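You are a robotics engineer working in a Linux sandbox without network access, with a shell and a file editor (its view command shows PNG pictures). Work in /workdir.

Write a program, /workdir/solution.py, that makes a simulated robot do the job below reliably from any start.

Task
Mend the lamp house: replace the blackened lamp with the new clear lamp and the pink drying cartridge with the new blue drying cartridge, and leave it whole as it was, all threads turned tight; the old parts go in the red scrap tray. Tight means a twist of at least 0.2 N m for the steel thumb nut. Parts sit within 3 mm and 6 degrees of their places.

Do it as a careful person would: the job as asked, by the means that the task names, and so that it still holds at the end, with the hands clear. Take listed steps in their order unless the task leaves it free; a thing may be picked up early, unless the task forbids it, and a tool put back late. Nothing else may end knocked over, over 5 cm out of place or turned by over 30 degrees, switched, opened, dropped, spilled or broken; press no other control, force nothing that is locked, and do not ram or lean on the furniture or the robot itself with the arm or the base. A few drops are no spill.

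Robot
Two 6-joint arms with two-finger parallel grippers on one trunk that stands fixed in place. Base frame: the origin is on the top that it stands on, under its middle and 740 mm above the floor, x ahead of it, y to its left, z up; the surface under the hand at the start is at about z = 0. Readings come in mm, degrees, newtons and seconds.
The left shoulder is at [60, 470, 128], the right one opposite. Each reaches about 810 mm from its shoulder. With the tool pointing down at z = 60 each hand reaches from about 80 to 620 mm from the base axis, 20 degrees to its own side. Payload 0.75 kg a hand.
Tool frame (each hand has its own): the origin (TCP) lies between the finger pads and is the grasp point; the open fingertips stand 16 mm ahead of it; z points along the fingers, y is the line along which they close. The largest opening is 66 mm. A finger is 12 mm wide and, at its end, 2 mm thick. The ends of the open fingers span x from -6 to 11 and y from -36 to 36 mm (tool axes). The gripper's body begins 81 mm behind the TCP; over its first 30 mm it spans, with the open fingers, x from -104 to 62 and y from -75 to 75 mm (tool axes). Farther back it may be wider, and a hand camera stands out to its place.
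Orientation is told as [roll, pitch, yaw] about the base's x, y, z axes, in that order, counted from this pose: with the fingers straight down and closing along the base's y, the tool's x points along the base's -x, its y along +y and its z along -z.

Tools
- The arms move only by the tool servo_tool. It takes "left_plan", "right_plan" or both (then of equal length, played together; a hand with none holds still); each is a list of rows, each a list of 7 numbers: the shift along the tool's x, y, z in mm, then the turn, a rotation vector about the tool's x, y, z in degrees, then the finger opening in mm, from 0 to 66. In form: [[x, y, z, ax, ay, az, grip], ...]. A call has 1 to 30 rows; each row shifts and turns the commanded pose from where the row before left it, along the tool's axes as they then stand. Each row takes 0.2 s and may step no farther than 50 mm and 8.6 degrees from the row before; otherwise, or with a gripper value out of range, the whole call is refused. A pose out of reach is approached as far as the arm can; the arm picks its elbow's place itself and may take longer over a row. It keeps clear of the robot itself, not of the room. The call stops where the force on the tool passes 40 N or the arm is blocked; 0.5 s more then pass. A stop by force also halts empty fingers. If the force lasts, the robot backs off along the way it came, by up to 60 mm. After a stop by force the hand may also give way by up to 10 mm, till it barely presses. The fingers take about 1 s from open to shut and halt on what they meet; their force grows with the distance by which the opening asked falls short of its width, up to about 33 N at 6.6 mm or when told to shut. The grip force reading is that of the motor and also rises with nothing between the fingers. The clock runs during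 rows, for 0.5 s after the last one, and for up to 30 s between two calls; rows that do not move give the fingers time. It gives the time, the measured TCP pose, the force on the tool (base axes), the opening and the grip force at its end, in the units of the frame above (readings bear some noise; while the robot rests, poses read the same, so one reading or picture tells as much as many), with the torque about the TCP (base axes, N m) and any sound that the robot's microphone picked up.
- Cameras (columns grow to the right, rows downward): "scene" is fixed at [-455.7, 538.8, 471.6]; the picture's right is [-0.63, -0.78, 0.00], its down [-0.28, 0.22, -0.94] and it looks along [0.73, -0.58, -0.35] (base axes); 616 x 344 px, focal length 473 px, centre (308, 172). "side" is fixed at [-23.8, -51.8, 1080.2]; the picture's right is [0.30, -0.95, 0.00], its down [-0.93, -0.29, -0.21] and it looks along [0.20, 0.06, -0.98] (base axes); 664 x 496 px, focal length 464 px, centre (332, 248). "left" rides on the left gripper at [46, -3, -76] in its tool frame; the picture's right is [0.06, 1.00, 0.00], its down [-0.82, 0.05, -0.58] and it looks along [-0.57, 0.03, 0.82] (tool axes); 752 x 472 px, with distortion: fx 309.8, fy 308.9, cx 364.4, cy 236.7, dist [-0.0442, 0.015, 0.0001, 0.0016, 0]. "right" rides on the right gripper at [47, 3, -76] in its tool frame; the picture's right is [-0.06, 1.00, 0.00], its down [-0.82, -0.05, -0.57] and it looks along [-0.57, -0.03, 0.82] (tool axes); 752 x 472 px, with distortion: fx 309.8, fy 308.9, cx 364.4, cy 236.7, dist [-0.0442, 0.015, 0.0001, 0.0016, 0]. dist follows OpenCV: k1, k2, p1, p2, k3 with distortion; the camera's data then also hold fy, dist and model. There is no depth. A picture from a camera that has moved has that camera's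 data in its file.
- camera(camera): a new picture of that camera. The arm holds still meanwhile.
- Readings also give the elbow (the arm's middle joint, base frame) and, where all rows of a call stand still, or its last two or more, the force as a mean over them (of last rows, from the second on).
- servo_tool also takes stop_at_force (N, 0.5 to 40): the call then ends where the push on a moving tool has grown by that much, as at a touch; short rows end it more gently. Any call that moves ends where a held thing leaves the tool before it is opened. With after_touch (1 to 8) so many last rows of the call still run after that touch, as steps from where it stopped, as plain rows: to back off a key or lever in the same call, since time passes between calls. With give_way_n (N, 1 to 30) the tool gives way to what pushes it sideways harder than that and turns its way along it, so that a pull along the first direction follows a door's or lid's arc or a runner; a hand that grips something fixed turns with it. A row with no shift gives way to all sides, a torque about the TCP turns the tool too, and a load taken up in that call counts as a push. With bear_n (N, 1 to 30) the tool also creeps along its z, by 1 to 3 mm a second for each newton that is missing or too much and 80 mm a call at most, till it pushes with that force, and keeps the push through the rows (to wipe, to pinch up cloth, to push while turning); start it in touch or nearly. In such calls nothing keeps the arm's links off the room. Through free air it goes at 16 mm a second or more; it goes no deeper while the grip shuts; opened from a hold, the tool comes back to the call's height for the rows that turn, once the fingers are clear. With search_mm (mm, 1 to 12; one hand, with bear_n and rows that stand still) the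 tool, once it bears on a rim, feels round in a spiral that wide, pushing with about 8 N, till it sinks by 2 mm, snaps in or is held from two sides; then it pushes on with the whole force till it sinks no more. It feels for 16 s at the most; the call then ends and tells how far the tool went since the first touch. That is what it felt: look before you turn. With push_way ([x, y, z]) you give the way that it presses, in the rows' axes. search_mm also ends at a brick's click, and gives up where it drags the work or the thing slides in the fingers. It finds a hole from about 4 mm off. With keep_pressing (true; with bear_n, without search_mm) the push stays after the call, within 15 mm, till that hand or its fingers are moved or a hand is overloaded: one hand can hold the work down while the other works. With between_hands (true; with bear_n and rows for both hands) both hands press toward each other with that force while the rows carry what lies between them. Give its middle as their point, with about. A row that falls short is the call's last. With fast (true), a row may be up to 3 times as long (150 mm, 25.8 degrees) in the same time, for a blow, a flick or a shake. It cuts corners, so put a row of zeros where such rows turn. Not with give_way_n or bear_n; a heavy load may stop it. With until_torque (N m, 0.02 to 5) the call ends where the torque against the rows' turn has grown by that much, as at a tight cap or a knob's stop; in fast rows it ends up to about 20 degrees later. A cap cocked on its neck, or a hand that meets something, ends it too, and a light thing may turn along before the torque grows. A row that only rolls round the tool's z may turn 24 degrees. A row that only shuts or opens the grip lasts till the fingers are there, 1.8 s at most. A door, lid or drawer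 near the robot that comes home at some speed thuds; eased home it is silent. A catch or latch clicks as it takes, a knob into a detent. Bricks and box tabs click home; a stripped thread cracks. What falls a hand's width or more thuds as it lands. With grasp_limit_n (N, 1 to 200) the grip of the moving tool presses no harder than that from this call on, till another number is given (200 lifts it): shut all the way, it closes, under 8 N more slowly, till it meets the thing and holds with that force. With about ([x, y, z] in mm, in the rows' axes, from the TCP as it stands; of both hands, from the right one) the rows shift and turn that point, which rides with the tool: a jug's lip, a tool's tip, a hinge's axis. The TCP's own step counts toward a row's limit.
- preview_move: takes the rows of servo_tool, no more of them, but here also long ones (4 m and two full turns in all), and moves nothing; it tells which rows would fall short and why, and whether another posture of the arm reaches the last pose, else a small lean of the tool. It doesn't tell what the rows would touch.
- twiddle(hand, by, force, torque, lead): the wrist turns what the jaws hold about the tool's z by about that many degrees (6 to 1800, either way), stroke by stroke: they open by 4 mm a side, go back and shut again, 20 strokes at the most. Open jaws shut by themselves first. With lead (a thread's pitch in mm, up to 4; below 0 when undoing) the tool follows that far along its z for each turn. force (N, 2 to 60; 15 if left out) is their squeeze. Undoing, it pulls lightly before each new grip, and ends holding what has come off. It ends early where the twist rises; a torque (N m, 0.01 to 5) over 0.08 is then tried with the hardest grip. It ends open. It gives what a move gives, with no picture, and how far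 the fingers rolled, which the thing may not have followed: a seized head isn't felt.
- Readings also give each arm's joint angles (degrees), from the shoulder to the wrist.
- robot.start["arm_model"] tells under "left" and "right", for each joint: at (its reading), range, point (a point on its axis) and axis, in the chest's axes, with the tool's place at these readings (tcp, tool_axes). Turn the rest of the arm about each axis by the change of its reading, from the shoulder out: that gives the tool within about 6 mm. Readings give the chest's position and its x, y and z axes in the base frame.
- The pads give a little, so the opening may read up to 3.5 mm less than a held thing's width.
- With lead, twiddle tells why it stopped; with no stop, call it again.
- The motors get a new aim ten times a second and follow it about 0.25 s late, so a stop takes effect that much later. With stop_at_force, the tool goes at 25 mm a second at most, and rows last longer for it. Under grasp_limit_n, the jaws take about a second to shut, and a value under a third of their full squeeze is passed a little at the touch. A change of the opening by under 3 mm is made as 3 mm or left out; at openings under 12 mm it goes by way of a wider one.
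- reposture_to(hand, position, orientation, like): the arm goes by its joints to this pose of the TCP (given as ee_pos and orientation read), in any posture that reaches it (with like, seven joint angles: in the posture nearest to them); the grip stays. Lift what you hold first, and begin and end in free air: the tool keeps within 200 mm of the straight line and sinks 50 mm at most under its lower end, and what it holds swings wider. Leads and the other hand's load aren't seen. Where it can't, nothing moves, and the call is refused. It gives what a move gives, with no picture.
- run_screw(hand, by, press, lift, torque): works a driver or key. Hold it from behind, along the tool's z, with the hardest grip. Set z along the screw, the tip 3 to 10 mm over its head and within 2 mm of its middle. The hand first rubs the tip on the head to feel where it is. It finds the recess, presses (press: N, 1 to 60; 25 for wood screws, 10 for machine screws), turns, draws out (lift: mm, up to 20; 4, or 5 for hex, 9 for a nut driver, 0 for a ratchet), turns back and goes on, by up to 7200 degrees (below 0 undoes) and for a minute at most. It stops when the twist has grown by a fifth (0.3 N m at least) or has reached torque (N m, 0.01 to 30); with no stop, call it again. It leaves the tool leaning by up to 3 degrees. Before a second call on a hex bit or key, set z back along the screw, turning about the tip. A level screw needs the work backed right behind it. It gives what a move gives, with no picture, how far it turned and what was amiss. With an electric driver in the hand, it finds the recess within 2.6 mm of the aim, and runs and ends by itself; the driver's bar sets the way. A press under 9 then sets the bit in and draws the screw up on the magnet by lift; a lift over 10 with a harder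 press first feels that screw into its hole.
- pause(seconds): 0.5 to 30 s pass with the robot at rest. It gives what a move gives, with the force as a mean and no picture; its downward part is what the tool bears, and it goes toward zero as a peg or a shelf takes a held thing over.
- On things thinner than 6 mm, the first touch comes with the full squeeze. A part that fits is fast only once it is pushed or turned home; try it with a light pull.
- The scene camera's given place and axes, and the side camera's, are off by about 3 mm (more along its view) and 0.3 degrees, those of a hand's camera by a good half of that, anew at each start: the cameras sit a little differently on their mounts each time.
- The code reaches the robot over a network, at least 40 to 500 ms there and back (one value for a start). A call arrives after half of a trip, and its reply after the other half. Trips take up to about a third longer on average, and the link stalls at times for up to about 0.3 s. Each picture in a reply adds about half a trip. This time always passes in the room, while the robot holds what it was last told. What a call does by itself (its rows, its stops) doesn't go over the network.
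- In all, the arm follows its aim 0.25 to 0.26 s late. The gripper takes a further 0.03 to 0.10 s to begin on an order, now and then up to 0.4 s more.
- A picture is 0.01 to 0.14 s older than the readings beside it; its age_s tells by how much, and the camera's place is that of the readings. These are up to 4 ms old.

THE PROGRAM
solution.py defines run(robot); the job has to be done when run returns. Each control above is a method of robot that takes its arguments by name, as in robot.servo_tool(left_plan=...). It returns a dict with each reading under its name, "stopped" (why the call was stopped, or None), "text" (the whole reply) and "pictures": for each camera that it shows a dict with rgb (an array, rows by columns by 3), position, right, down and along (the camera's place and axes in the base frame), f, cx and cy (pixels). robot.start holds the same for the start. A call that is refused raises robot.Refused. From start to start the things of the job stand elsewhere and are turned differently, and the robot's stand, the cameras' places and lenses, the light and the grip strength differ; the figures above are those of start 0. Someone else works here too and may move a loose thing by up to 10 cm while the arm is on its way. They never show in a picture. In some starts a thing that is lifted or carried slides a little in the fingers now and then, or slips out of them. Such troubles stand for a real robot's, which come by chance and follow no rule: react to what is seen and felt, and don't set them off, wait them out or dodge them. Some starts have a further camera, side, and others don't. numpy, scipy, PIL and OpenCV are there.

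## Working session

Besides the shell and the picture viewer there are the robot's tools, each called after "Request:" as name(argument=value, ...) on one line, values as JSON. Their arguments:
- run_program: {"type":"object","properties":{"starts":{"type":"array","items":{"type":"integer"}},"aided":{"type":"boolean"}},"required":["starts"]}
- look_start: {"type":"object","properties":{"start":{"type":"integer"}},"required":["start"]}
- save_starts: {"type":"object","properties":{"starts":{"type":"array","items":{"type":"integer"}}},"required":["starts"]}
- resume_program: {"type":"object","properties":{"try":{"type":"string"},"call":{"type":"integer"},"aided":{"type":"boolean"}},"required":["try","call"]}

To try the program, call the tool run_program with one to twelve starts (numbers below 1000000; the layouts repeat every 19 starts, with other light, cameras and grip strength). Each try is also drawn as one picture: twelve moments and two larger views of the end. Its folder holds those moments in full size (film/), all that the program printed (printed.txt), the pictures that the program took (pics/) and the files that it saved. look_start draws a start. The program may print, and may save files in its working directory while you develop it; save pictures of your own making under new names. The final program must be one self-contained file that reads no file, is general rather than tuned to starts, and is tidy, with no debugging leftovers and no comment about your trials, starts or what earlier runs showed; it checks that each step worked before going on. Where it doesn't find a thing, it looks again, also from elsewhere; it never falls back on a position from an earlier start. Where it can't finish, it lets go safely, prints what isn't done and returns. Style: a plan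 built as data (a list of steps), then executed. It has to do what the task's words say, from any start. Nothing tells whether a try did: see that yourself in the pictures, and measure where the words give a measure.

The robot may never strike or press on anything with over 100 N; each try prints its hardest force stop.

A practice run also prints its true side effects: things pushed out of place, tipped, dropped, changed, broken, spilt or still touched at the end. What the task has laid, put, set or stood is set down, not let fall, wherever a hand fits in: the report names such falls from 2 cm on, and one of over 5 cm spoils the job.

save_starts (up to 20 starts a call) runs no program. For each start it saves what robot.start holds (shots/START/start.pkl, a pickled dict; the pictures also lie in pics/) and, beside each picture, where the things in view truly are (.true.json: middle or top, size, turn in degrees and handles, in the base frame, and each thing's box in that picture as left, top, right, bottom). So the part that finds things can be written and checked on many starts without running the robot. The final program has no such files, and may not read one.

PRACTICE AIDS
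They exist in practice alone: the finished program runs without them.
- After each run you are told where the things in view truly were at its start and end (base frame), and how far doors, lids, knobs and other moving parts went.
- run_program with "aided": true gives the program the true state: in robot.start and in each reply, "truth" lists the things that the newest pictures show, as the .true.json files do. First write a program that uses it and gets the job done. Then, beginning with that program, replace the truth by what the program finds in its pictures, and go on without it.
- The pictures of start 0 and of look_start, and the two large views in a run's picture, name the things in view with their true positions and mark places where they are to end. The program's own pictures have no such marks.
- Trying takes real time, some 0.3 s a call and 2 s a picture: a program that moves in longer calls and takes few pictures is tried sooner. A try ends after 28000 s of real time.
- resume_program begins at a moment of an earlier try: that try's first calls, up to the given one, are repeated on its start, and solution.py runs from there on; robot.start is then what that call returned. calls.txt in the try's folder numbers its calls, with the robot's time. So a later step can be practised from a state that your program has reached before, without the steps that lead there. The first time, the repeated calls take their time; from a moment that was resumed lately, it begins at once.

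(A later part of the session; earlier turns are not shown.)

```bash
cd /workdir && cat > lg.sh <<'E'
# lg.sh [run] : log without the routine house refits
d=${1:-$(ls -d runs/* | tail -1)}; grep -v "refit lamp house fit 0.[6-9]" $d/log.txt | sed 's/ M\[[^]]*\]//; s/array//; s/  */ /g' | cut -c1-${2:-190}
E
bash lg.sh
```

```text
[232|] STEP 9 put the blackened lamp in the tray cpu 0 wall 0
[234|272] plan blackened lamp right g55->(([ 24., -295., 18.]), 'L') last=True 3.88
[243|281] miss [-0.7 1. -0.1]
[244|281] grip blackened lamp 26.50
[245|281] work 5 15.06 p[173.2 81.3 73. ] w26.5 F[ -0.8 5.4 -13.5] 
[246|281] work 9 14.67 p[172.3 80.9 73.4] w26.5 F[ 0.7 4.1 -15.8] 
[247|281] ! heard: pop None
[247|281] work 12 -13.95 p[173.5 88.7 101.7] w26.5 F[ 2.2 3. -4.1] heard: pop
[248|281] pulled 25.39 p[173.4 81.3 98.4] w26.5 F[ 3.4 7. -3.9] 
[250|289] in hand blackened lamp fit 0.75/156 [1.4 0.1 0.1] [-0. -2.4 -0. ] @[170.7 81.3 112.4] T:err[-0.1 -5. 0.3] tilt 3.8/5
[252|291] in hand blackened lamp fit 0.69/143 [ 0.1 -0. -0. ] [ 0. -0.4 0. ] @[ 27.4 -289.8 65.8] T:err[-3.5 -3.8 -0.7] tilt 89.0/90
[252|291] refit tray fit 0.00/0 [-12.9 -11.7 0. ] [0. 0. 0.] @[ 36.3 -255.7 0. ]
[252|291] search tray 0 [ 13.5 -328.4 55.6] 0.34
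[255|294] plan blackened lamp right g55->(([ 24., -295., 18.]), 'L') last=True 3.37
[257|296] in hand blackened lamp fit 0.67/140 [ 0.1 -0. 0. ] [ 0. -0.2 -0. ] @[ 26. -293.7 69.2] T:err[-3.8 -3.7 -1. ] tilt 90.3/91
[257|296] refit tray fit 0.00/0 [-13.1 -11.8 0. ] [0. 0. 0.] @[ 36.5 -255.9 0. ]
[257|296] search tray 0 [ -30.8 -206.6 171.8] 0.34
[260|299] plan blackened lamp right g55->(([ 24., -295., 18.]), 'L') last=True 5.37
[262|301] in hand blackened lamp fit 0.71/147 [-0.1 -0. 0. ] [-0. 0.3 -0. ] @[ 24. -294.9 69.1] T:err[-3.8 -3.9 -1.7] tilt 89.7/91
[262|301] refit tray fit 0.00/0 [-13.1 -11.8 0. ] [0. 0. 0.] @[ 36.5 -255.9 0. ]
[262|301] search tray 0 [ -30.8 -206.6 171.8] 0.35
[265|304] plan blackened lamp right g55->(([ 24., -295., 18.]), 'L') last=True 7.37
[267|306] in hand blackened lamp fit 0.71/148 [-0. -0. 0.] [ 0. 0. -0.] @[ 23.9 -295.3 69. ] T:err[-3.9 -4.3 -1.8] tilt 89.7/91
[267|306] refit tray fit 0.00/0 [-13.1 -11.8 0. ] [0. 0. 0.] @[ 36.5 -255.9 0. ]
[267|306] search tray 0 [ -30.8 -206.6 171.8] 0.34
[270|309] plan blackened lamp right g55->(([ 24., -295., 18.]), 'L') last=True 9.37
[272|311] in hand blackened lamp fit 0.71/147 [-0. 0. 0.] [-0. 0.1 -0. ] @[ 24.3 -295.7 68.7] T:err[-3.6 -3.7 -1.4] tilt 90.1/92
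[272|311] refit tray fit 0.00/0 [-13.1 -11.8 0. ] [0. 0. 0.] @[ 36.5 -255.8 0. ]
[272|311] search tray 0 [ -30.8 -206.6 171.8] 0.35
[275|314] plan blackened lamp right g55->(([ 24., -295., 18.]), 'L') last=True 11.37
[276|315] in hand blackened lamp fit 0.68/141 [-0. 0. 0.] [ 0. 0. -0.] @[ 24.2 -295.6 68.7] T:err[-3.7 -3.6 -1.3] tilt 90.0/92
[276|315] refit tray fit 0.00/0 [-13.1 -11.8 0. ] [0. 0. 0.] @[ 36.5 -255.8 0. ]
[276|315] search tray 0 [ -30.8 -206.6 171.8] 0.35
```

```bash
cd /workdir && ls && wc -l src/*
```

```text
__pycache__
all3.sh
build.py
dev.py
devlog.py
devsol.py
ed.py
exp.py
lg.sh
mont.py
pics
runs
shots
solution.py
src
start0
state_open15.pkl
state_spares15.pkl
t1.py
t2.py
t3.py
t4.py
t5.py
t6.py
t7.py
t8.py
t9.py
v
   80 src/a_geom.py
  445 src/b_vision.py
  264 src/c_kin.py
  198 src/d_things.py
  288 src/e_room.py
  198 src/f_eyes.py
  354 src/g_job.py
 1827 total
```

```bash
cd /workdir && cat src/g_job.py
```

```text
# ------------------------------------------------------------------ the job

class Mender:
    TRIES = 6

    def __init__(self, robot):
        self.arms = [Arm(robot, side) for side in ("left", "right")]
        self.room = Room(self.arms)
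        self.eyes = Eyes(robot, self.room)
        self.hand, self.clicks = None, 0

    def steps(self):
        room, eyes = self.room, self.eyes
        nuts = list(zip(room.nuts, NUT_SEATS))
        return [("raise the hands", eyes.wake),
                ("find the things", eyes.survey),
                *[(f"calibrate the {arm.side} arm", eyes.tune, arm) for arm in self.arms],
                ("bring the lamp house within reach", self.fetch_house),
                *[("take off a thumb nut", self.set_aside, nut) for nut, _ in nuts],
                ("take off the hood", self.set_aside, room.hood),
                ("tell the lamp from the cartridge", self.inspect),
                ("put the blackened lamp in the tray", self.scrap, room.old_lamp),
                ("fit the clear lamp", self.fit, room.new_lamp, LAMP_SEAT),
                ("put the pink cartridge in the tray", self.scrap, room.old_cartridge),
                ("fit the blue cartridge", self.fit, room.new_cartridge, CARTRIDGE_SEAT),
                ("put on the hood", self.fit, room.hood, HOOD_SEAT),
                *[("put on and tighten a thumb nut", self.fit, nut, seat) for nut, seat in nuts],
                ("put the lamp house back", self.return_house),
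                ("take the hands clear", self.clear)]

    # ---- steps

    def fetch_house(self):
        room = self.room
        self.hand = min(self.arms, key=lambda arm: np.linalg.norm(arm.kin.shoulder - room.house.middle)
                        - 0.2 * np.linalg.norm(arm.kin.shoulder - room.tray.middle))

    def return_house(self):
        pass

    def set_aside(self, part):
        room = self.room
        side = np.sign(self.hand.home[1, 3])

        def costs(spots):
            crowding = sum(np.clip(1 - np.linalg.norm(spots - thing.middle, axis=1) / 260, 0, 1) * weight
                           for thing, weight in ((room.new_lamp, 12), (room.new_cartridge, 12), (room.house, 6)) if thing.known)
            reach = np.linalg.norm(spots - self.hand.kin.shoulder, axis=1)
            return (np.linalg.norm(spots - room.house.middle, axis=1) / 60 + crowding + np.clip((reach - 480) / 20, 0, 9)
                    + np.clip((270 - reach) / 20, 0, 9) + np.clip((160 - side * spots[:, 1]) / 60, 0, 5))

        kept = [site.T[:3, 3] for site in room.table_sites(room.hood, costs, 1)[:1] if part is not room.hood]
        self.bring(part, lambda: room.table_sites(
            part, lambda spots: costs(spots) + sum(9 * (np.linalg.norm(spots - p, axis=1) < 130) for p in kept), 60), [self.hand])

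    def inspect(self):
        """The closed house looks the same from both ends; the open one tells which end is which."""
        room, arm, house = self.room, self.hand, self.room.house
        poses, postures = room.vantages(arm, house.T[:3, 3] + Z * 45, 125)
        self.eyes.travel(arm, poses[np.argmin(np.abs(postures - arm.posture).max(1) + 1000 * poses[:, 2, 2])])
        view = arm.look()
        room.prepare([view], house)
        half = flat(0, 0, 180)
        fits = [seek_shape(view, room.whole(house), T, (5, 5, 2, 0.7, 0.7, 3), 14, True) for T in (house.T, house.T @ half)]
        pink = [view.classes["pink"][tuple(np.round(view.project(carry(fit.T @ CARTRIDGE_SEAT, Z * 48))).astype(int)[::-1])]
                for fit in fits]
        scores = [fit.share + 0.2 * p for fit, p in zip(fits, pink)]
        log("inspect", *fits, pink)
        if max(scores) < 0.5 or abs(scores[0] - scores[1]) < 0.08:
            raise Hitch("the inside of the lamp house is not clear to see")
        house.put(fits[int(np.argmax(scores))].T)
        if scores[1] > scores[0]:
            room.hood.put(room.hood.T @ half)

    def scrap(self, part):
        self.bring(part, lambda: self.room.tray_sites(part), self.arms)

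    def fit(self, part, seat):
        if part.host is not self.room.house:
            self.bring(part, lambda: [self.room.house_site(part, seat)], self.arms)
        if part in self.room.nuts:
            self.tighten(part)
        elif part is not self.room.hood:
            self.press_home(part)

    def clear(self):
        self.eyes.travel(self.arms[0], self.arms[0].home)

    # ---- carrying

    def bring(self, part, goals, arms):
        """Carry a part to one of the goals, with regrasps on the table where they are needed."""
        for _ in range(4):
            held = (part.host, part.grasp) if isinstance(part.host, Arm) else None
            if not part.known:
                self.eyes.hunt(part, part.near)
            self.eyes.refresh()
            sites = goals()
            hop = self.room.plan(part, sites, arms, self.hand, held) if sites else None
            if hop is None:
                raise Hitch(f"there is no way to carry the {part.name} there")
            self.room.troubles.append((part, hop.arm, hop.grasp))
            if not held:
                self.pick(hop.arm, part, hop.grasp, hop.start)
            self.place(hop.arm, part, hop.site, hop.end @ inv(hop.grasp.T))
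            self.room.troubles.pop()
            if hop.last:
                return
        raise Hitch(f"the {part.name} does not get there")

    def pick(self, arm, part, grasp, tool):
        room, eyes = self.room, self.eyes
        seated = part.host is room.house
        screwed = seated and part in room.nuts
        watched = room.house if seated else part
        hold = inv(part.T) @ (self.over_nut(part.T, self.sweep(part.T)[1]) if screwed else tool)
        lift = room.house_site(part, part.local).lift if seated else 45.0
        arm.grip, part.grasp = grasp.opening, grasp
        eyes.travel(arm, part.T @ hold @ pose((0, 0, -room.BACK_OFF if part not in room.nuts else -40)))
        eyes.check(arm, watched, 26)
        arm.settle(part.T @ hold @ pose((0, 0, -24)), 1.5, height=4, tries=3)
        eyes.check(arm, watched)
        if screwed:
            held = self.unscrew(part)
        else:
            self.close_in(arm, watched, lambda: part.T @ hold)
            held = self.grip(arm, part)
        part.put(held, arm)
        part.floor, part.not_at = 0.0, []
        start = arm.T
        if seated and not part.stands:
            self.pull(arm, part)
        arm.go(shifted(start, Z * lift), 12)
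        eyes.in_hand(arm, part)

    def close_in(self, arm, watched, goal, within=1.2, point=(0, 0, 0)):
        """Go to a pose that depends on a thing's place, and look again until the two agree."""
        for _ in range(3):
            arm.settle(goal(), 0.7 * within, point, 1.2, pace=8)
            self.room.refit(watched, arm.look(), 8, (2.5, 2.5, 1.5, 0.7, 0.7, 2))
            miss = carry(goal(), point) - carry(arm.T, point)
            log("miss", miss)
            if np.hypot(*miss[:2]) < within and abs(miss[2]) < 2:
                break

    def work(self, arm, end, forces, point, done=lambda: False):
        """Move straight up or down toward a pose, with the next force whenever the hand gets no further."""
        way, forces = Z * np.sign(end[2, 3] - arm.T[2, 3]), list(forces)

        def left():
            return (carry(end, point) - carry(arm.T, point)) @ way

        while forces and left() > 1 and not done():
            before = left()
            arm.push(shifted(end, -way * max(before - 4, 0)), way * forces[0], point)
            log("work", forces[0], left(), arm)
            if before - left() < 1.5 or arm.stopped:
                forces.pop(0)
        return left()

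    def pull(self, arm, part):
        start = arm.T
        self.work(arm, shifted(start, Z * 15), (5, 9, 12, 15, 18, 22, 26, 30), part.local[:3, 3])
        arm.go(shifted(start, Z * 30), 5, free=False)
        log("pulled", arm.T[2, 3] - start[2, 3], arm)

    def grip(self, arm, part):
        """Shut the fingers on a part, and tell the pose that it takes between them."""
        grasp = part.grasp
        seen, meant, height = inv(arm.T) @ part.T, inv(grasp.T), carry(grasp.T, Z * 10)[2]
        arm.jaws(0)
        log("grip", part.name, arm.width)
        if not grasp.width - 4.5 < arm.width < grasp.width + 4:
            self.let_go(arm, grasp.opening)
            raise Hitch(f"the fingers missed the {part.name}")
        axis = unit(seen[:3, 2] * (1, 0, 1) + meant[:3, 2] * Y)
        return pose(carry(seen, Z * height) * (1, 0, 1) - axis * height, swing(meant[:3, 2], axis) @ meant[:3, :3])

    def let_go(self, arm, opening, back=Room.BACK_OFF):
        arm.jaws(opening)
        arm.go(arm.T @ pose((0, 0, -back)), 10)

    def place(self, arm, part, site, target):
        room, eyes = self.room, self.eyes
        support = site.host or (room.tray if site.floor else None)
        if site.host and part in room.nuts:
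            target = self.over_nut(site.T, self.sweep(site.T)[0]) @ inv(part.grasp.T)
        local = inv(support.T) @ target if support else target

        def above(height):
            return shifted(support.T @ local if support else local, Z * height) @ inv(part.local)

        if site.host and part is room.hood:
            self.peek(arm, part, above(site.lift))
        eyes.travel(arm, above(site.lift))
        view = eyes.in_hand(arm, part)
        if support and part is not room.hood:
            eyes.check(arm, support, 24, view)
        if site.host:
            return self.mount(arm, part, inv(support.T) @ site.T, above)
        arm.settle(above(4), 2.0, part.local[:3, 3], 2.5, pace=10, tries=4)
        arm.go(above(-1), 3, free=False)
        height = arm.T[2, 3] - above(0)[2, 3]
        log("set down", part.name, height, arm)
        if height > 7:
            room.taken.append(part.middle * (1, 1, 0))
            arm.go(above(site.lift), 12)
            raise Hitch(f"something is in the way of the {part.name}")
        part.put(part.T)
        part.floor = site.floor
        arm.jaws(0, 1.5)
        self.let_go(arm, part.grasp.opening, room.BACK_OFF if part not in room.nuts else 45)
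        if not site.floor:
            eyes.check(arm, part)

    # ---- putting parts on the lamp house

    def peek(self, arm, part, over):
        """The hood in the hand hides what is below it, so look at the lamp house from beside it."""
        poses = np.array([over @ pose((0, way * 75, 0)) for way in (-1, 1)])
        _, room, free = self.room.clearance(arm, poses, arm.width, part)
        self.eyes.travel(arm, poses[np.argmax(np.minimum(room, free))])
        self.eyes.check(arm, self.room.house, 24, self.eyes.in_hand(arm, part))

    def mount(self, arm, part, seat, above):
        room, eyes = self.room, self.eyes
        depth, forces = {room.hood: (12, (2, 4)), room.new_lamp: (11, (3, 7)),
                         room.new_cartridge: (13.7, (3, 8, 13, 18))}.get(part, (9, (2,)))
        point = carry(part.local, Z * (63 if part is room.hood else 0))
        if part is room.hood:
            arm.settle(above(depth + 3), 0.5, point, pace=8, tries=10)
        else:
            arm.settle(above(depth + 20), 1.5, point, 4, tries=3)
            eyes.check(arm, room.house, 10, eyes.in_hand(arm, part))
            self.close_in(arm, room.house, lambda: above(depth + 4), 0.8, point)
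        log("mark", "mount")
        self.clicks = self.heard()
        left = self.work(arm, above(-3), forces, point) - 3
        if left > depth - 5 and part not in room.nuts:
            arm.bear(-Z, 8, search_mm=5)
            log("searched", arm)
            arm.relax()
            left = self.work(arm, pose(np.r_[arm.T[:2, 3], above(-3)[2, 3]], arm.T[:3, :3]), forces, point) - 3
            if left > depth - 5:
                arm.go(above(depth + 25), 8)
                raise Hitch(f"the {part.name} does not go in")
        arm.push(arm.T, 0 * Z)
        part.put(seat if part not in room.nuts else shifted(seat, Z * 6), room.house)
        self.let_go(arm, part.grasp.opening, room.BACK_OFF if part not in room.nuts else 40)
        eyes.check(arm, room.house)

    def heard(self):
        return sum(arm.clicks for arm in self.arms)

    def press_home(self, part):
        """Press a part into its socket with the shut fingertips: the lamp till it clicks, the cartridge to its stop."""
        room, eyes, arm, tip = self.room, self.eyes, self.hand, np.array([3.4, 0, 16.1])
        clicks = part is room.new_lamp
        arm.grip = 0.0
        grasp = Grasp(pose(Z * part.high[2], DOWN) @ pose(-tip), 0, 0)
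        hold = inv(part.T) @ room.access(arm, part, grasp, [Site(part.T)])[1][0]

        def over(height):
            return shifted(part.T @ hold, Z * height)

        eyes.travel(arm, over(45))
        eyes.check(arm, room.house, 26)
        self.close_in(arm, room.house, lambda: over(12), 1.5, tip)
        left = self.work(arm, over(-8), (4, 12, 20, 27, 33) if clicks else (4, 12, 20, 26), tip,
                         lambda: clicks and self.heard() > self.clicks) - 8
        arm.push(arm.T, 0 * Z)
        arm.go(over(45), 10)
        log("pressed", left, self.heard() - self.clicks)
        if left < -6:
            part.near = part.middle
            part.put(None)
            raise Hitch(f"the {part.name} is not in its socket")
        if left > 3 or (clicks and self.heard() == self.clicks):
            raise Hitch(f"the {part.name} is not home")

    # ---- the thumb nuts

    def over_nut(self, T, spin):
        """The tool's pose for a nut at T, with the last joint at the given angle."""
        grasp = self.room.nuts[0].grasps[0].T
        return self.hand.spun(T @ pose(Z * grasp[2, 3], DOWN), spin) @ pose(-X * grasp[0, 3])

    def sweep(self, T):
        """The widest range of the last joint through which the hand can turn a nut at T."""
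        spins = np.arange(-165, 166, 15)
        _, _, free = self.room.clearance(self.hand, [self.over_nut(T, spin) for spin in spins], 34, without=[self.room.house])
        runs = [(a, b) for a, b in product(range(len(spins)), repeat=2) if a + 4 <= b and (free[a:b + 1] > 0).all()]
        if not runs:
            raise Hitch("there is no room to turn a thumb nut")
        return spins[list(max(runs, key=lambda run: run[1] - run[0]))]

    def unscrew(self, nut):
        """Undo a nut stroke by stroke; in the later strokes a light pull lifts it as soon as it is free."""
        arm, house = self.hand, self.room.house
        low, high = self.sweep(nut.T)
        for _ in range(int(10 * 360 / (high - low))):
            self.close_in(arm, house, lambda: self.over_nut(nut.T, high), 1.3)
            held, before = self.grip(arm, nut), arm.T[2, 3]
            if nut.local[2, 3] - NUT_SEATS[0][2, 3] < 3.5:
                turned = arm.roll(low - high, (high - low) / 360)
            else:
                turned = arm.roll(low - high, rest=7, bear_n=2, push_way=[0, 0, -1])
            log("stroke", turned, arm.T[2, 3] - before, arm)
            if arm.T[2, 3] - before > 3.5:
                return held
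            nut.local = shifted(nut.local, Z * min(-turned / 360, 102 - nut.local[2, 3]))
            arm.jaws(nut.grasp.opening - 2)
            arm.roll(high - arm.q[5])
        self.let_go(arm, nut.grasp.opening, 40)
        raise Hitch("a thumb nut does not come off")

    def tighten(self, nut):
        arm, house = self.hand, self.room.house
        low, high = self.sweep(nut.T)
        for stroke in range(int(10 * 360 / (high - low))):
            before = arm.T[2, 3]
            turned = arm.roll(high - arm.q[5], bear_n=3, until_torque=0.3)
            log("stroke", turned, arm.T[2, 3] - before, arm)
            nut.local = shifted(nut.local, Z * max(-turned / 360, 96 - nut.local[2, 3]))
            if arm.stopped:
                return
            arm.jaws(nut.grasp.opening - 2)
            arm.roll(low - arm.q[5])
            self.close_in(arm, house, lambda: self.over_nut(nut.T, low), 1.3)
            self.grip(arm, nut)

    # ---- running the plan

    def recover(self):
        """After a hitch, take note of a part that has slipped out of a hand."""
        for arm in self.arms:
            for part in self.room.carried_by(arm):
                arm.jaws(0)
                if arm.width < part.grasp.width - 7:
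                    part.near = part.middle
                    part.put(None)
                    arm.jaws(40)

    def attempt(self, name, action, *arguments):
        for _ in range(self.TRIES):
            try:
                action(*arguments)
                return True
            except Hitch as hitch:
                print(f"{name}: {hitch}")
                self.recover()
        return False
```

```bash
cd /workdir && cat src/a_geom.py src/c_kin.py
```

```text
from functools import cached_property, lru_cache
from itertools import product

import cv2
import numpy as np
from scipy.optimize import least_squares
from scipy.spatial import ConvexHull
from scipy.spatial.transform import Rotation

DOWN = np.diag([-1.0, 1.0, -1.0])
X, Y, Z = np.eye(3)


def unit(v):
    v = np.asarray(v, float)
    return v / (np.linalg.norm(v, axis=-1, keepdims=True) + 1e-12)


def turn(vector):
    """Rotation matrix of a rotation vector in degrees."""
    return cv2.Rodrigues(np.radians(np.asarray(vector, float)))[0]


def turn_of(R):
    return Rotation.from_matrix(R).as_rotvec(degrees=True)


def pose(p=(0, 0, 0), R=np.eye(3)):
    T = np.eye(4)
    T[:3, :3], T[:3, 3] = R, p
    return T


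def flat(x, y, yaw=0.0, z=0.0):
    return pose((x, y, z), turn(Z * yaw))


def inv(T):
    return pose(-T[:3, :3].T @ T[:3, 3], T[:3, :3].T)


def carry(T, points):
    return np.asarray(points, float) @ T[:3, :3].T + T[:3, 3]


def shifted(T, by):
    return pose(T[:3, 3] + np.asarray(by, float), T[:3, :3])


def heading(v):
    return float(np.degrees(np.arctan2(v[1], v[0])))


def wrap(angle):
    return (angle + 180.0) % 360.0 - 180.0


def angle_between(a, b):
    return float(np.degrees(np.arccos(np.clip(unit(a) @ unit(b), -1, 1))))


def swing(a, b):
    """The least rotation that takes the direction a to b."""
    return turn(unit(np.cross(a, b)) * angle_between(a, b))


def gap(A, B):
    """Distance in mm and angle in degrees between two poses."""
    return (float(np.linalg.norm(A[:3, 3] - B[:3, 3])),
            float(np.linalg.norm(turn_of(A[:3, :3].T @ B[:3, :3]))))


def between(A, B, t):
    R = A[:3, :3] @ turn(t * turn_of(A[:3, :3].T @ B[:3, :3]))
    return pose(A[:3, 3] + t * (B[:3, 3] - A[:3, 3]), R)


def squared(R):
    u, _, v = np.linalg.svd(R)
    return u @ v


# ------------------------------------------------------------------ the arms

def signed_angle(a, b, axis):
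    def dot(u, v):
        return (u * v).sum(-1)
    return np.degrees(np.arctan2(dot(np.cross(a, b), axis), dot(a, b) - dot(a, axis) * dot(b, axis)))


class Kinematics:
    """Waist, shoulder, elbow and ball wrist, with sizes and ranges from the arm's model."""

    JOINTS = [0, 1, 3, 4, 5, 6]

    def __init__(self, model, chest):
        points = carry(chest, np.array(model["point"], float)[self.JOINTS])
        axes = np.array(model["axis"], float)[self.JOINTS] @ chest[:3, :3].T
        tool = chest @ pose(model["tcp"], squared(np.array(model["tool_axes"], float).T))
        self.shoulder, elbow, wrist = points[[1, 2, 4]]
        self.upper, self.fore = np.linalg.norm(elbow - self.shoulder), np.linalg.norm(wrist - elbow)
        self.hand = np.linalg.norm(tool[:3, 3] - wrist)
        pitch, fore = np.cross(Z, wrist - self.shoulder), wrist - elbow
        ways = [Z, pitch, pitch, fore, np.cross(fore, tool[:3, 2]), tool[:3, 2]]
        signs = np.sign((axes * ways).sum(1))[:, None]
        travel = (np.array(model["range"], float) - np.array(model["at"], float)[:, None])[self.JOINTS]
        self.range = np.sort(self.solve(tool[None])[0].T + signs * travel, axis=1)

    def solve(self, T):
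        """Joint angles, elbows and wrists for a stack of poses."""
        wrist = T[:, :3, 3] - self.hand * T[:, :3, 2]
        way = wrist - self.shoulder
        span = np.linalg.norm(way, axis=1)
        ahead = unit(way * [1, 1, 0])
        pitch = np.cross(Z, ahead)
        lift = np.arccos(np.clip((self.upper ** 2 + span ** 2 - self.fore ** 2) / (2 * self.upper * span), -1, 1))
        lean = (np.arccos(way[:, 2] / span) - lift)[:, None]
        upper = np.sin(lean) * ahead + np.cos(lean) * Z
        elbow = self.shoulder + self.upper * upper
        fore, tool_z = unit(wrist - elbow), T[:, :3, 2]
        hinge = unit(np.cross(fore, tool_z))
        angles = np.stack([np.degrees(np.arctan2(ahead[:, 1], ahead[:, 0])), np.degrees(lean[:, 0]),
                           signed_angle(upper, fore, pitch), signed_angle(pitch, hinge, fore),
                           signed_angle(fore, tool_z, hinge), signed_angle(hinge, T[:, :3, 1], tool_z)], 1)
        return angles, elbow, wrist

    def angles(self, T):
        return self.solve(T[None])[0][0]

    def forward(self, q):
        R = turn(Z * q[0]) @ turn(Y * q[1])
        p = self.shoulder + self.upper * R[:, 2]
        R = R @ turn(Y * q[2])
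        p = p + self.fore * R[:, 2]
        R = R @ turn(Z * q[3]) @ turn(Y * q[4]) @ turn(Z * q[5])
        return pose(p + self.hand * R[:, 2], R)

    def leg(self, qa, qb, pace=35.0):
        """Poses on the straight way between two postures, a row apart; the last joint never passes its ends."""
        a, b = (self.forward(np.r_[q[:5], 0]) for q in (qa, qb))
        distance, angle = gap(a, b)
        n = int(np.ceil(max(distance / pace, (angle + abs(qb[5] - qa[5])) / 8.0, 1e-6)))
        return [between(a, b, t) @ pose(R=turn(Z * (qa[5] + t * (qb[5] - qa[5])))) for t in (np.arange(n) + 1) / n]

    def bent(self, q, errors):
        """The true joint angles: the readings, plus their offsets, plus the sag under gravity."""
        fore = np.sin(np.radians(q[1] + q[2]))
        lever = np.sin(np.radians(q[1])) + fore
        return q + errors[:6] + np.array([0, errors[6] * lever, errors[7] * fore, 0, 0, 0])


def finger_shape(width):
    """The outlines of both fingers in the tool's frame."""
    shape = Shape(1.0)
    for side in (-1, 1):
        def at(x, out, z):
            return x, side * (width / 2 + out), z
        shape.line(at(7.3, 0, 16.1), at(-0.5, 0, 16.1), (0, -side, 1), "dark")
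        shape.line(at(-2.2, 0.15, 14.1), at(-15.9, 3.9, -23.9), (-1, -side, 0), "dark")
        shape.line(at(8.7, 3.1, 14.1), at(13.3, 13.0, -8.9), (1, 0, 1), "dark")
    return shape


def finger_hulls(width):
    """Convex bodies that cover each finger, in the tool's frame."""
    blade = [(8.3, 0, 16.1), (-1.5, 0, 16.1), (8.3, 2.3, 16.1), (19.5, 5, -40), (19.5, 26, -40),
             (-27, 7, -55), (-27, 30, -55)]
    root = [(21, 5, -32), (21, 40, -32), (21, 5, -62), (21, 40, -62), (-10, 7, -60), (-10, 40, -60)]
    return [(np.array(hull, float) + (0, width / 2, 0)) * (1, side, 1) for hull in (blade, root) for side in (-1, 1)]


def hand_spheres(width):
    """Centres and radii, with a margin, of spheres that cover the fingers and the hand."""
    rows = []
    for z in (15, 10, 4, -4, -14, -26, -40, -58, -74):
        back = min(16 - z, 56)
        inner, outer = 1 + 0.09 * back, 1.5 + (0.42 * back if z > -30 else 38)
        rows += [(x, side * (width / 2 + y), z, 1 + 0.06 * back) for side in (-1, 1) for y in (inner, outer)
                 for x in (-1 - 0.36 * back, 3, 7.5 + 0.2 * back)]
    rows += [(x, y, -93, 19) for x in (-23, 0, 23) for y in np.linspace(-63, 63, 7)]
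    rows += [(54, 0, -86, 19), (-84, 0, -122, 32), (-52, 0, -122, 32), (-95, 12, -111, 17), (-95, -12, -111, 17)]
    return np.array(rows + [(0, 0, z, 47) for z in (-130, -165, -200)], float)


class Hitch(Exception):
    """Something went otherwise than planned, and the step has to look again."""


class Arm:
    """One arm. Its poses are true ones: the readings corrected by the calibration."""

    FRICTION = np.array([0.2, 0.42, 0.28, 0.03, 0.05, 0.25])
    STIFFNESS = np.array([85, 190, 230, 43, 80, 20])

    def __init__(self, robot, side):
        start = robot.start
        self.robot, self.side = robot, side
        chest = pose(start["chest position"], np.array(start["chest axes"], float).T)
        self.kin = Kinematics(start["arm_model"][side], chest)
        self.errors, self.clicks = np.zeros(8), 0
        self.take(start)
        self.aim, self.grip = self.read, self.width
        self.told_mount = self.mount = inv(self.read) @ View(start["pictures"][side]).T
        self.home = pose(self.kin.shoulder + (210, 0, 180), DOWN)

    def take(self, reply):
        R = Rotation.from_euler("xyz", reply[self.side + "_orientation"], degrees=True).as_matrix()
        self.read = pose(reply[self.side + "_ee_pos"], R @ DOWN)
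        self.width = reply[self.side + "_gripper_width"]
        self.force = np.array(reply[self.side + "_force"], float)
        self.stopped, self.text = reply.get("stopped"), reply.get("text", "")
        self.clicks += any("heard" in line and "click" in line for line in self.text.splitlines())

    @property
    def q(self):
        return self.kin.angles(self.read)

    @property
    def posture(self):
        return self.kin.bent(self.q, self.errors)

    @property
    def T(self):
        return self.kin.forward(self.posture)

    def readings_for(self, posture):
        return 2 * posture - self.kin.bent(posture, self.errors)

    def reach(self, poses):
        """Postures, elbows, wrists, and the degrees left to the nearest limit (below 0: out of reach)."""
        q, elbow, wrist = self.kin.solve(np.reshape(poses, (-1, 4, 4)))
        told = q - self.errors[:6]
        limits = np.minimum(told - self.kin.range[:, 0], self.kin.range[:, 1] - told).min(1) - 4
        stretch = np.minimum(q[:, 2], told[:, 2]) - 13
        return q, elbow, wrist, np.minimum.reduce([limits, stretch, told[:, 4] - 14, 110 - np.abs(told[:, 3])])

    def spun(self, T, spin):
        """The pose T, rolled till the last joint stands at the given angle."""
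        return T @ pose(R=turn(Z * (spin + self.errors[5] - self.kin.angles(T)[5])))

    def bodies(self):
        _, elbow, wrist, _ = self.reach(self.T)
        links = ((self.kin.shoulder, elbow[0], 45), (elbow[0], wrist[0], 42), (wrist[0], self.T[:3, 3], 55))
        return [(Shape().rod(0, 0, 0, np.linalg.norm(b - a), radius), pose(a, swing(Z, b - a))) for a, b, radius in links]

    def play(self, aims, **options):
        """Run through commanded poses, one row each."""
        for first in range(0, len(aims), 30):
            rows = []
            for aim in aims[first:first + 30]:
                step = inv(self.aim) @ aim
                rows.append([float(v) for v in (*step[:3, 3], *turn_of(step[:3, :3]), self.grip)])
                self.aim = aim
            self.take(self.robot.servo_tool(**{self.side + "_plan": rows}, **options))
            if self.stopped or "bear_n" in options:
                self.aim = self.read
            if self.stopped:
                break

    def drive(self, goals, lean, pace, free=True, **options):
        """Go through joint readings, the last one overshot by lean to overcome the joints' friction."""
        aims = [self.aim]
        for q in goals[:-1] + [goals[-1] + lean]:
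            aims += self.kin.leg(self.kin.angles(aims[-1]), q, pace)
        self.play(aims[1:] + aims[-1:] * 2, **options)
        if free:
            if self.stopped:
                raise Hitch(f"the {self.side} arm was stopped: {self.stopped}")
            aim = self.kin.angles(self.aim)
            aim += 0.75 * (self.q + lean - aim) * (np.abs(lean) > 0.9 * self.FRICTION)
            self.aim = self.kin.forward(np.clip(aim, self.q - 1.5 * self.FRICTION, self.q + 1.5 * self.FRICTION))

    def follow(self, postures, pace=30.0, **options):
        goals = [self.readings_for(q) for q in postures]
        way = goals[-1] - (goals[-2] if len(goals) > 1 else self.q)
        self.drive(goals, np.clip(way / 0.3, -1, 1) * self.FRICTION, pace, **options)

    def go(self, goal, pace=20.0, **options):
        """Move straight to a true pose."""
        q, _, _, room = self.reach(goal)
        if room[0] < -4:
            raise Hitch(f"a pose is out of the {self.side} arm's reach")
        self.follow(q, pace, **options)

    def settle(self, goal, within=0.7, point=(0, 0, 0), height=1.5, pace=20.0, tries=8):
        """Bring a point of the tool to where it would be in the goal pose, in spite of the joints' friction."""
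        self.go(goal, pace)
        target = self.readings_for(self.kin.angles(goal))
        for tried in range(tries):
            miss = carry(goal, point) - carry(self.T, point)
            slack = 1.0 if tried < tries / 2 else 1.4
            if np.hypot(*miss[:2]) < within * slack and abs(miss[2]) < height * slack and gap(goal, self.T)[1] < 1.2:
                return
            way = target - self.q
            move = np.abs(way) > 0.07 * np.array([1, 1, 1, 1.8, 1.8, 3])
            self.drive([np.where(move, target, self.kin.angles(self.aim))], np.sign(way) * self.FRICTION * move, pace)

    def jaws(self, width, force=200):
        self.grip = float(width)
        self.play([self.aim] * 4, grasp_limit_n=force)

    def roll(self, angle, rise=0.0, rest=1, **options):
        """Turn the last joint alone, and tell how far it went."""
        before, n = self.q[5], int(np.ceil(abs(angle) / 22))
        aims = [shifted(self.aim, Z * rise * t) @ pose(R=turn(Z * angle * t)) for t in (np.arange(n) + 1) / n]
        self.play(aims + aims[-1:] * rest, **options)
        return self.q[5] - before

    def push(self, goal, force, point=(0, 0, 0), pace=4.0):
        """Go to a pose against a force at a point of the tool. Each soft joint gets its share, so the push is straight."""
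        q = self.readings_for(self.kin.angles(goal))
        moves = np.array([carry(self.kin.forward(q + e), point) - carry(self.kin.forward(q - e), point) for e in np.eye(6)])
        bend = np.degrees(moves @ force / 2000 / np.radians(1) / self.STIFFNESS)
        self.drive([q], bend + np.clip((bend + q - self.q) / 0.3, -1, 1) * self.FRICTION, pace, False)

    def relax(self):
        """Take the strain off a hand that bears on something: a stop at a touch makes its pose the commanded one."""
        self.play([shifted(self.aim, -Z * step) for step in (2, 4, 6, 8)], stop_at_force=1)

    def bear(self, way, force, rows=8, **options):
        """Push along a direction of the base frame, creeping on for as long as the work yields."""
        self.play([self.aim] * rows, bear_n=force, push_way=[float(v) for v in self.read[:3, :3].T @ self.told(way)], **options)

    def told(self, way):
        """A true direction as the readings have it."""
        return unit(self.kin.forward(self.readings_for(self.kin.angles(shifted(self.T, way))))[:3, 3]
                    - self.kin.forward(self.readings_for(self.posture))[:3, 3])

    def look(self):
        """A picture from the hand, placed by the calibration, with the fingers masked."""
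        view = View(self.robot.camera(camera=self.side)["pictures"][self.side])
        view.T = self.T @ self.mount
        for hull in finger_hulls(self.width):
            view.hide(carry(self.T, hull), 3)
        return view

    def find_fingers(self):
        """Learn how the camera sits on its mount from where it sees the fingers."""
        view = View(self.robot.camera(camera=self.side)["pictures"][self.side])
        view.T = self.told_mount
        fit = seek_shape(view, finger_shape(self.width), np.eye(4), (2, 2, 2, 0.05, 0.05, 0.05), 18)
        if fit.share > 0.8:
            self.mount = inv(fit.T) @ self.told_mount
        return fit.share > 0.8
```

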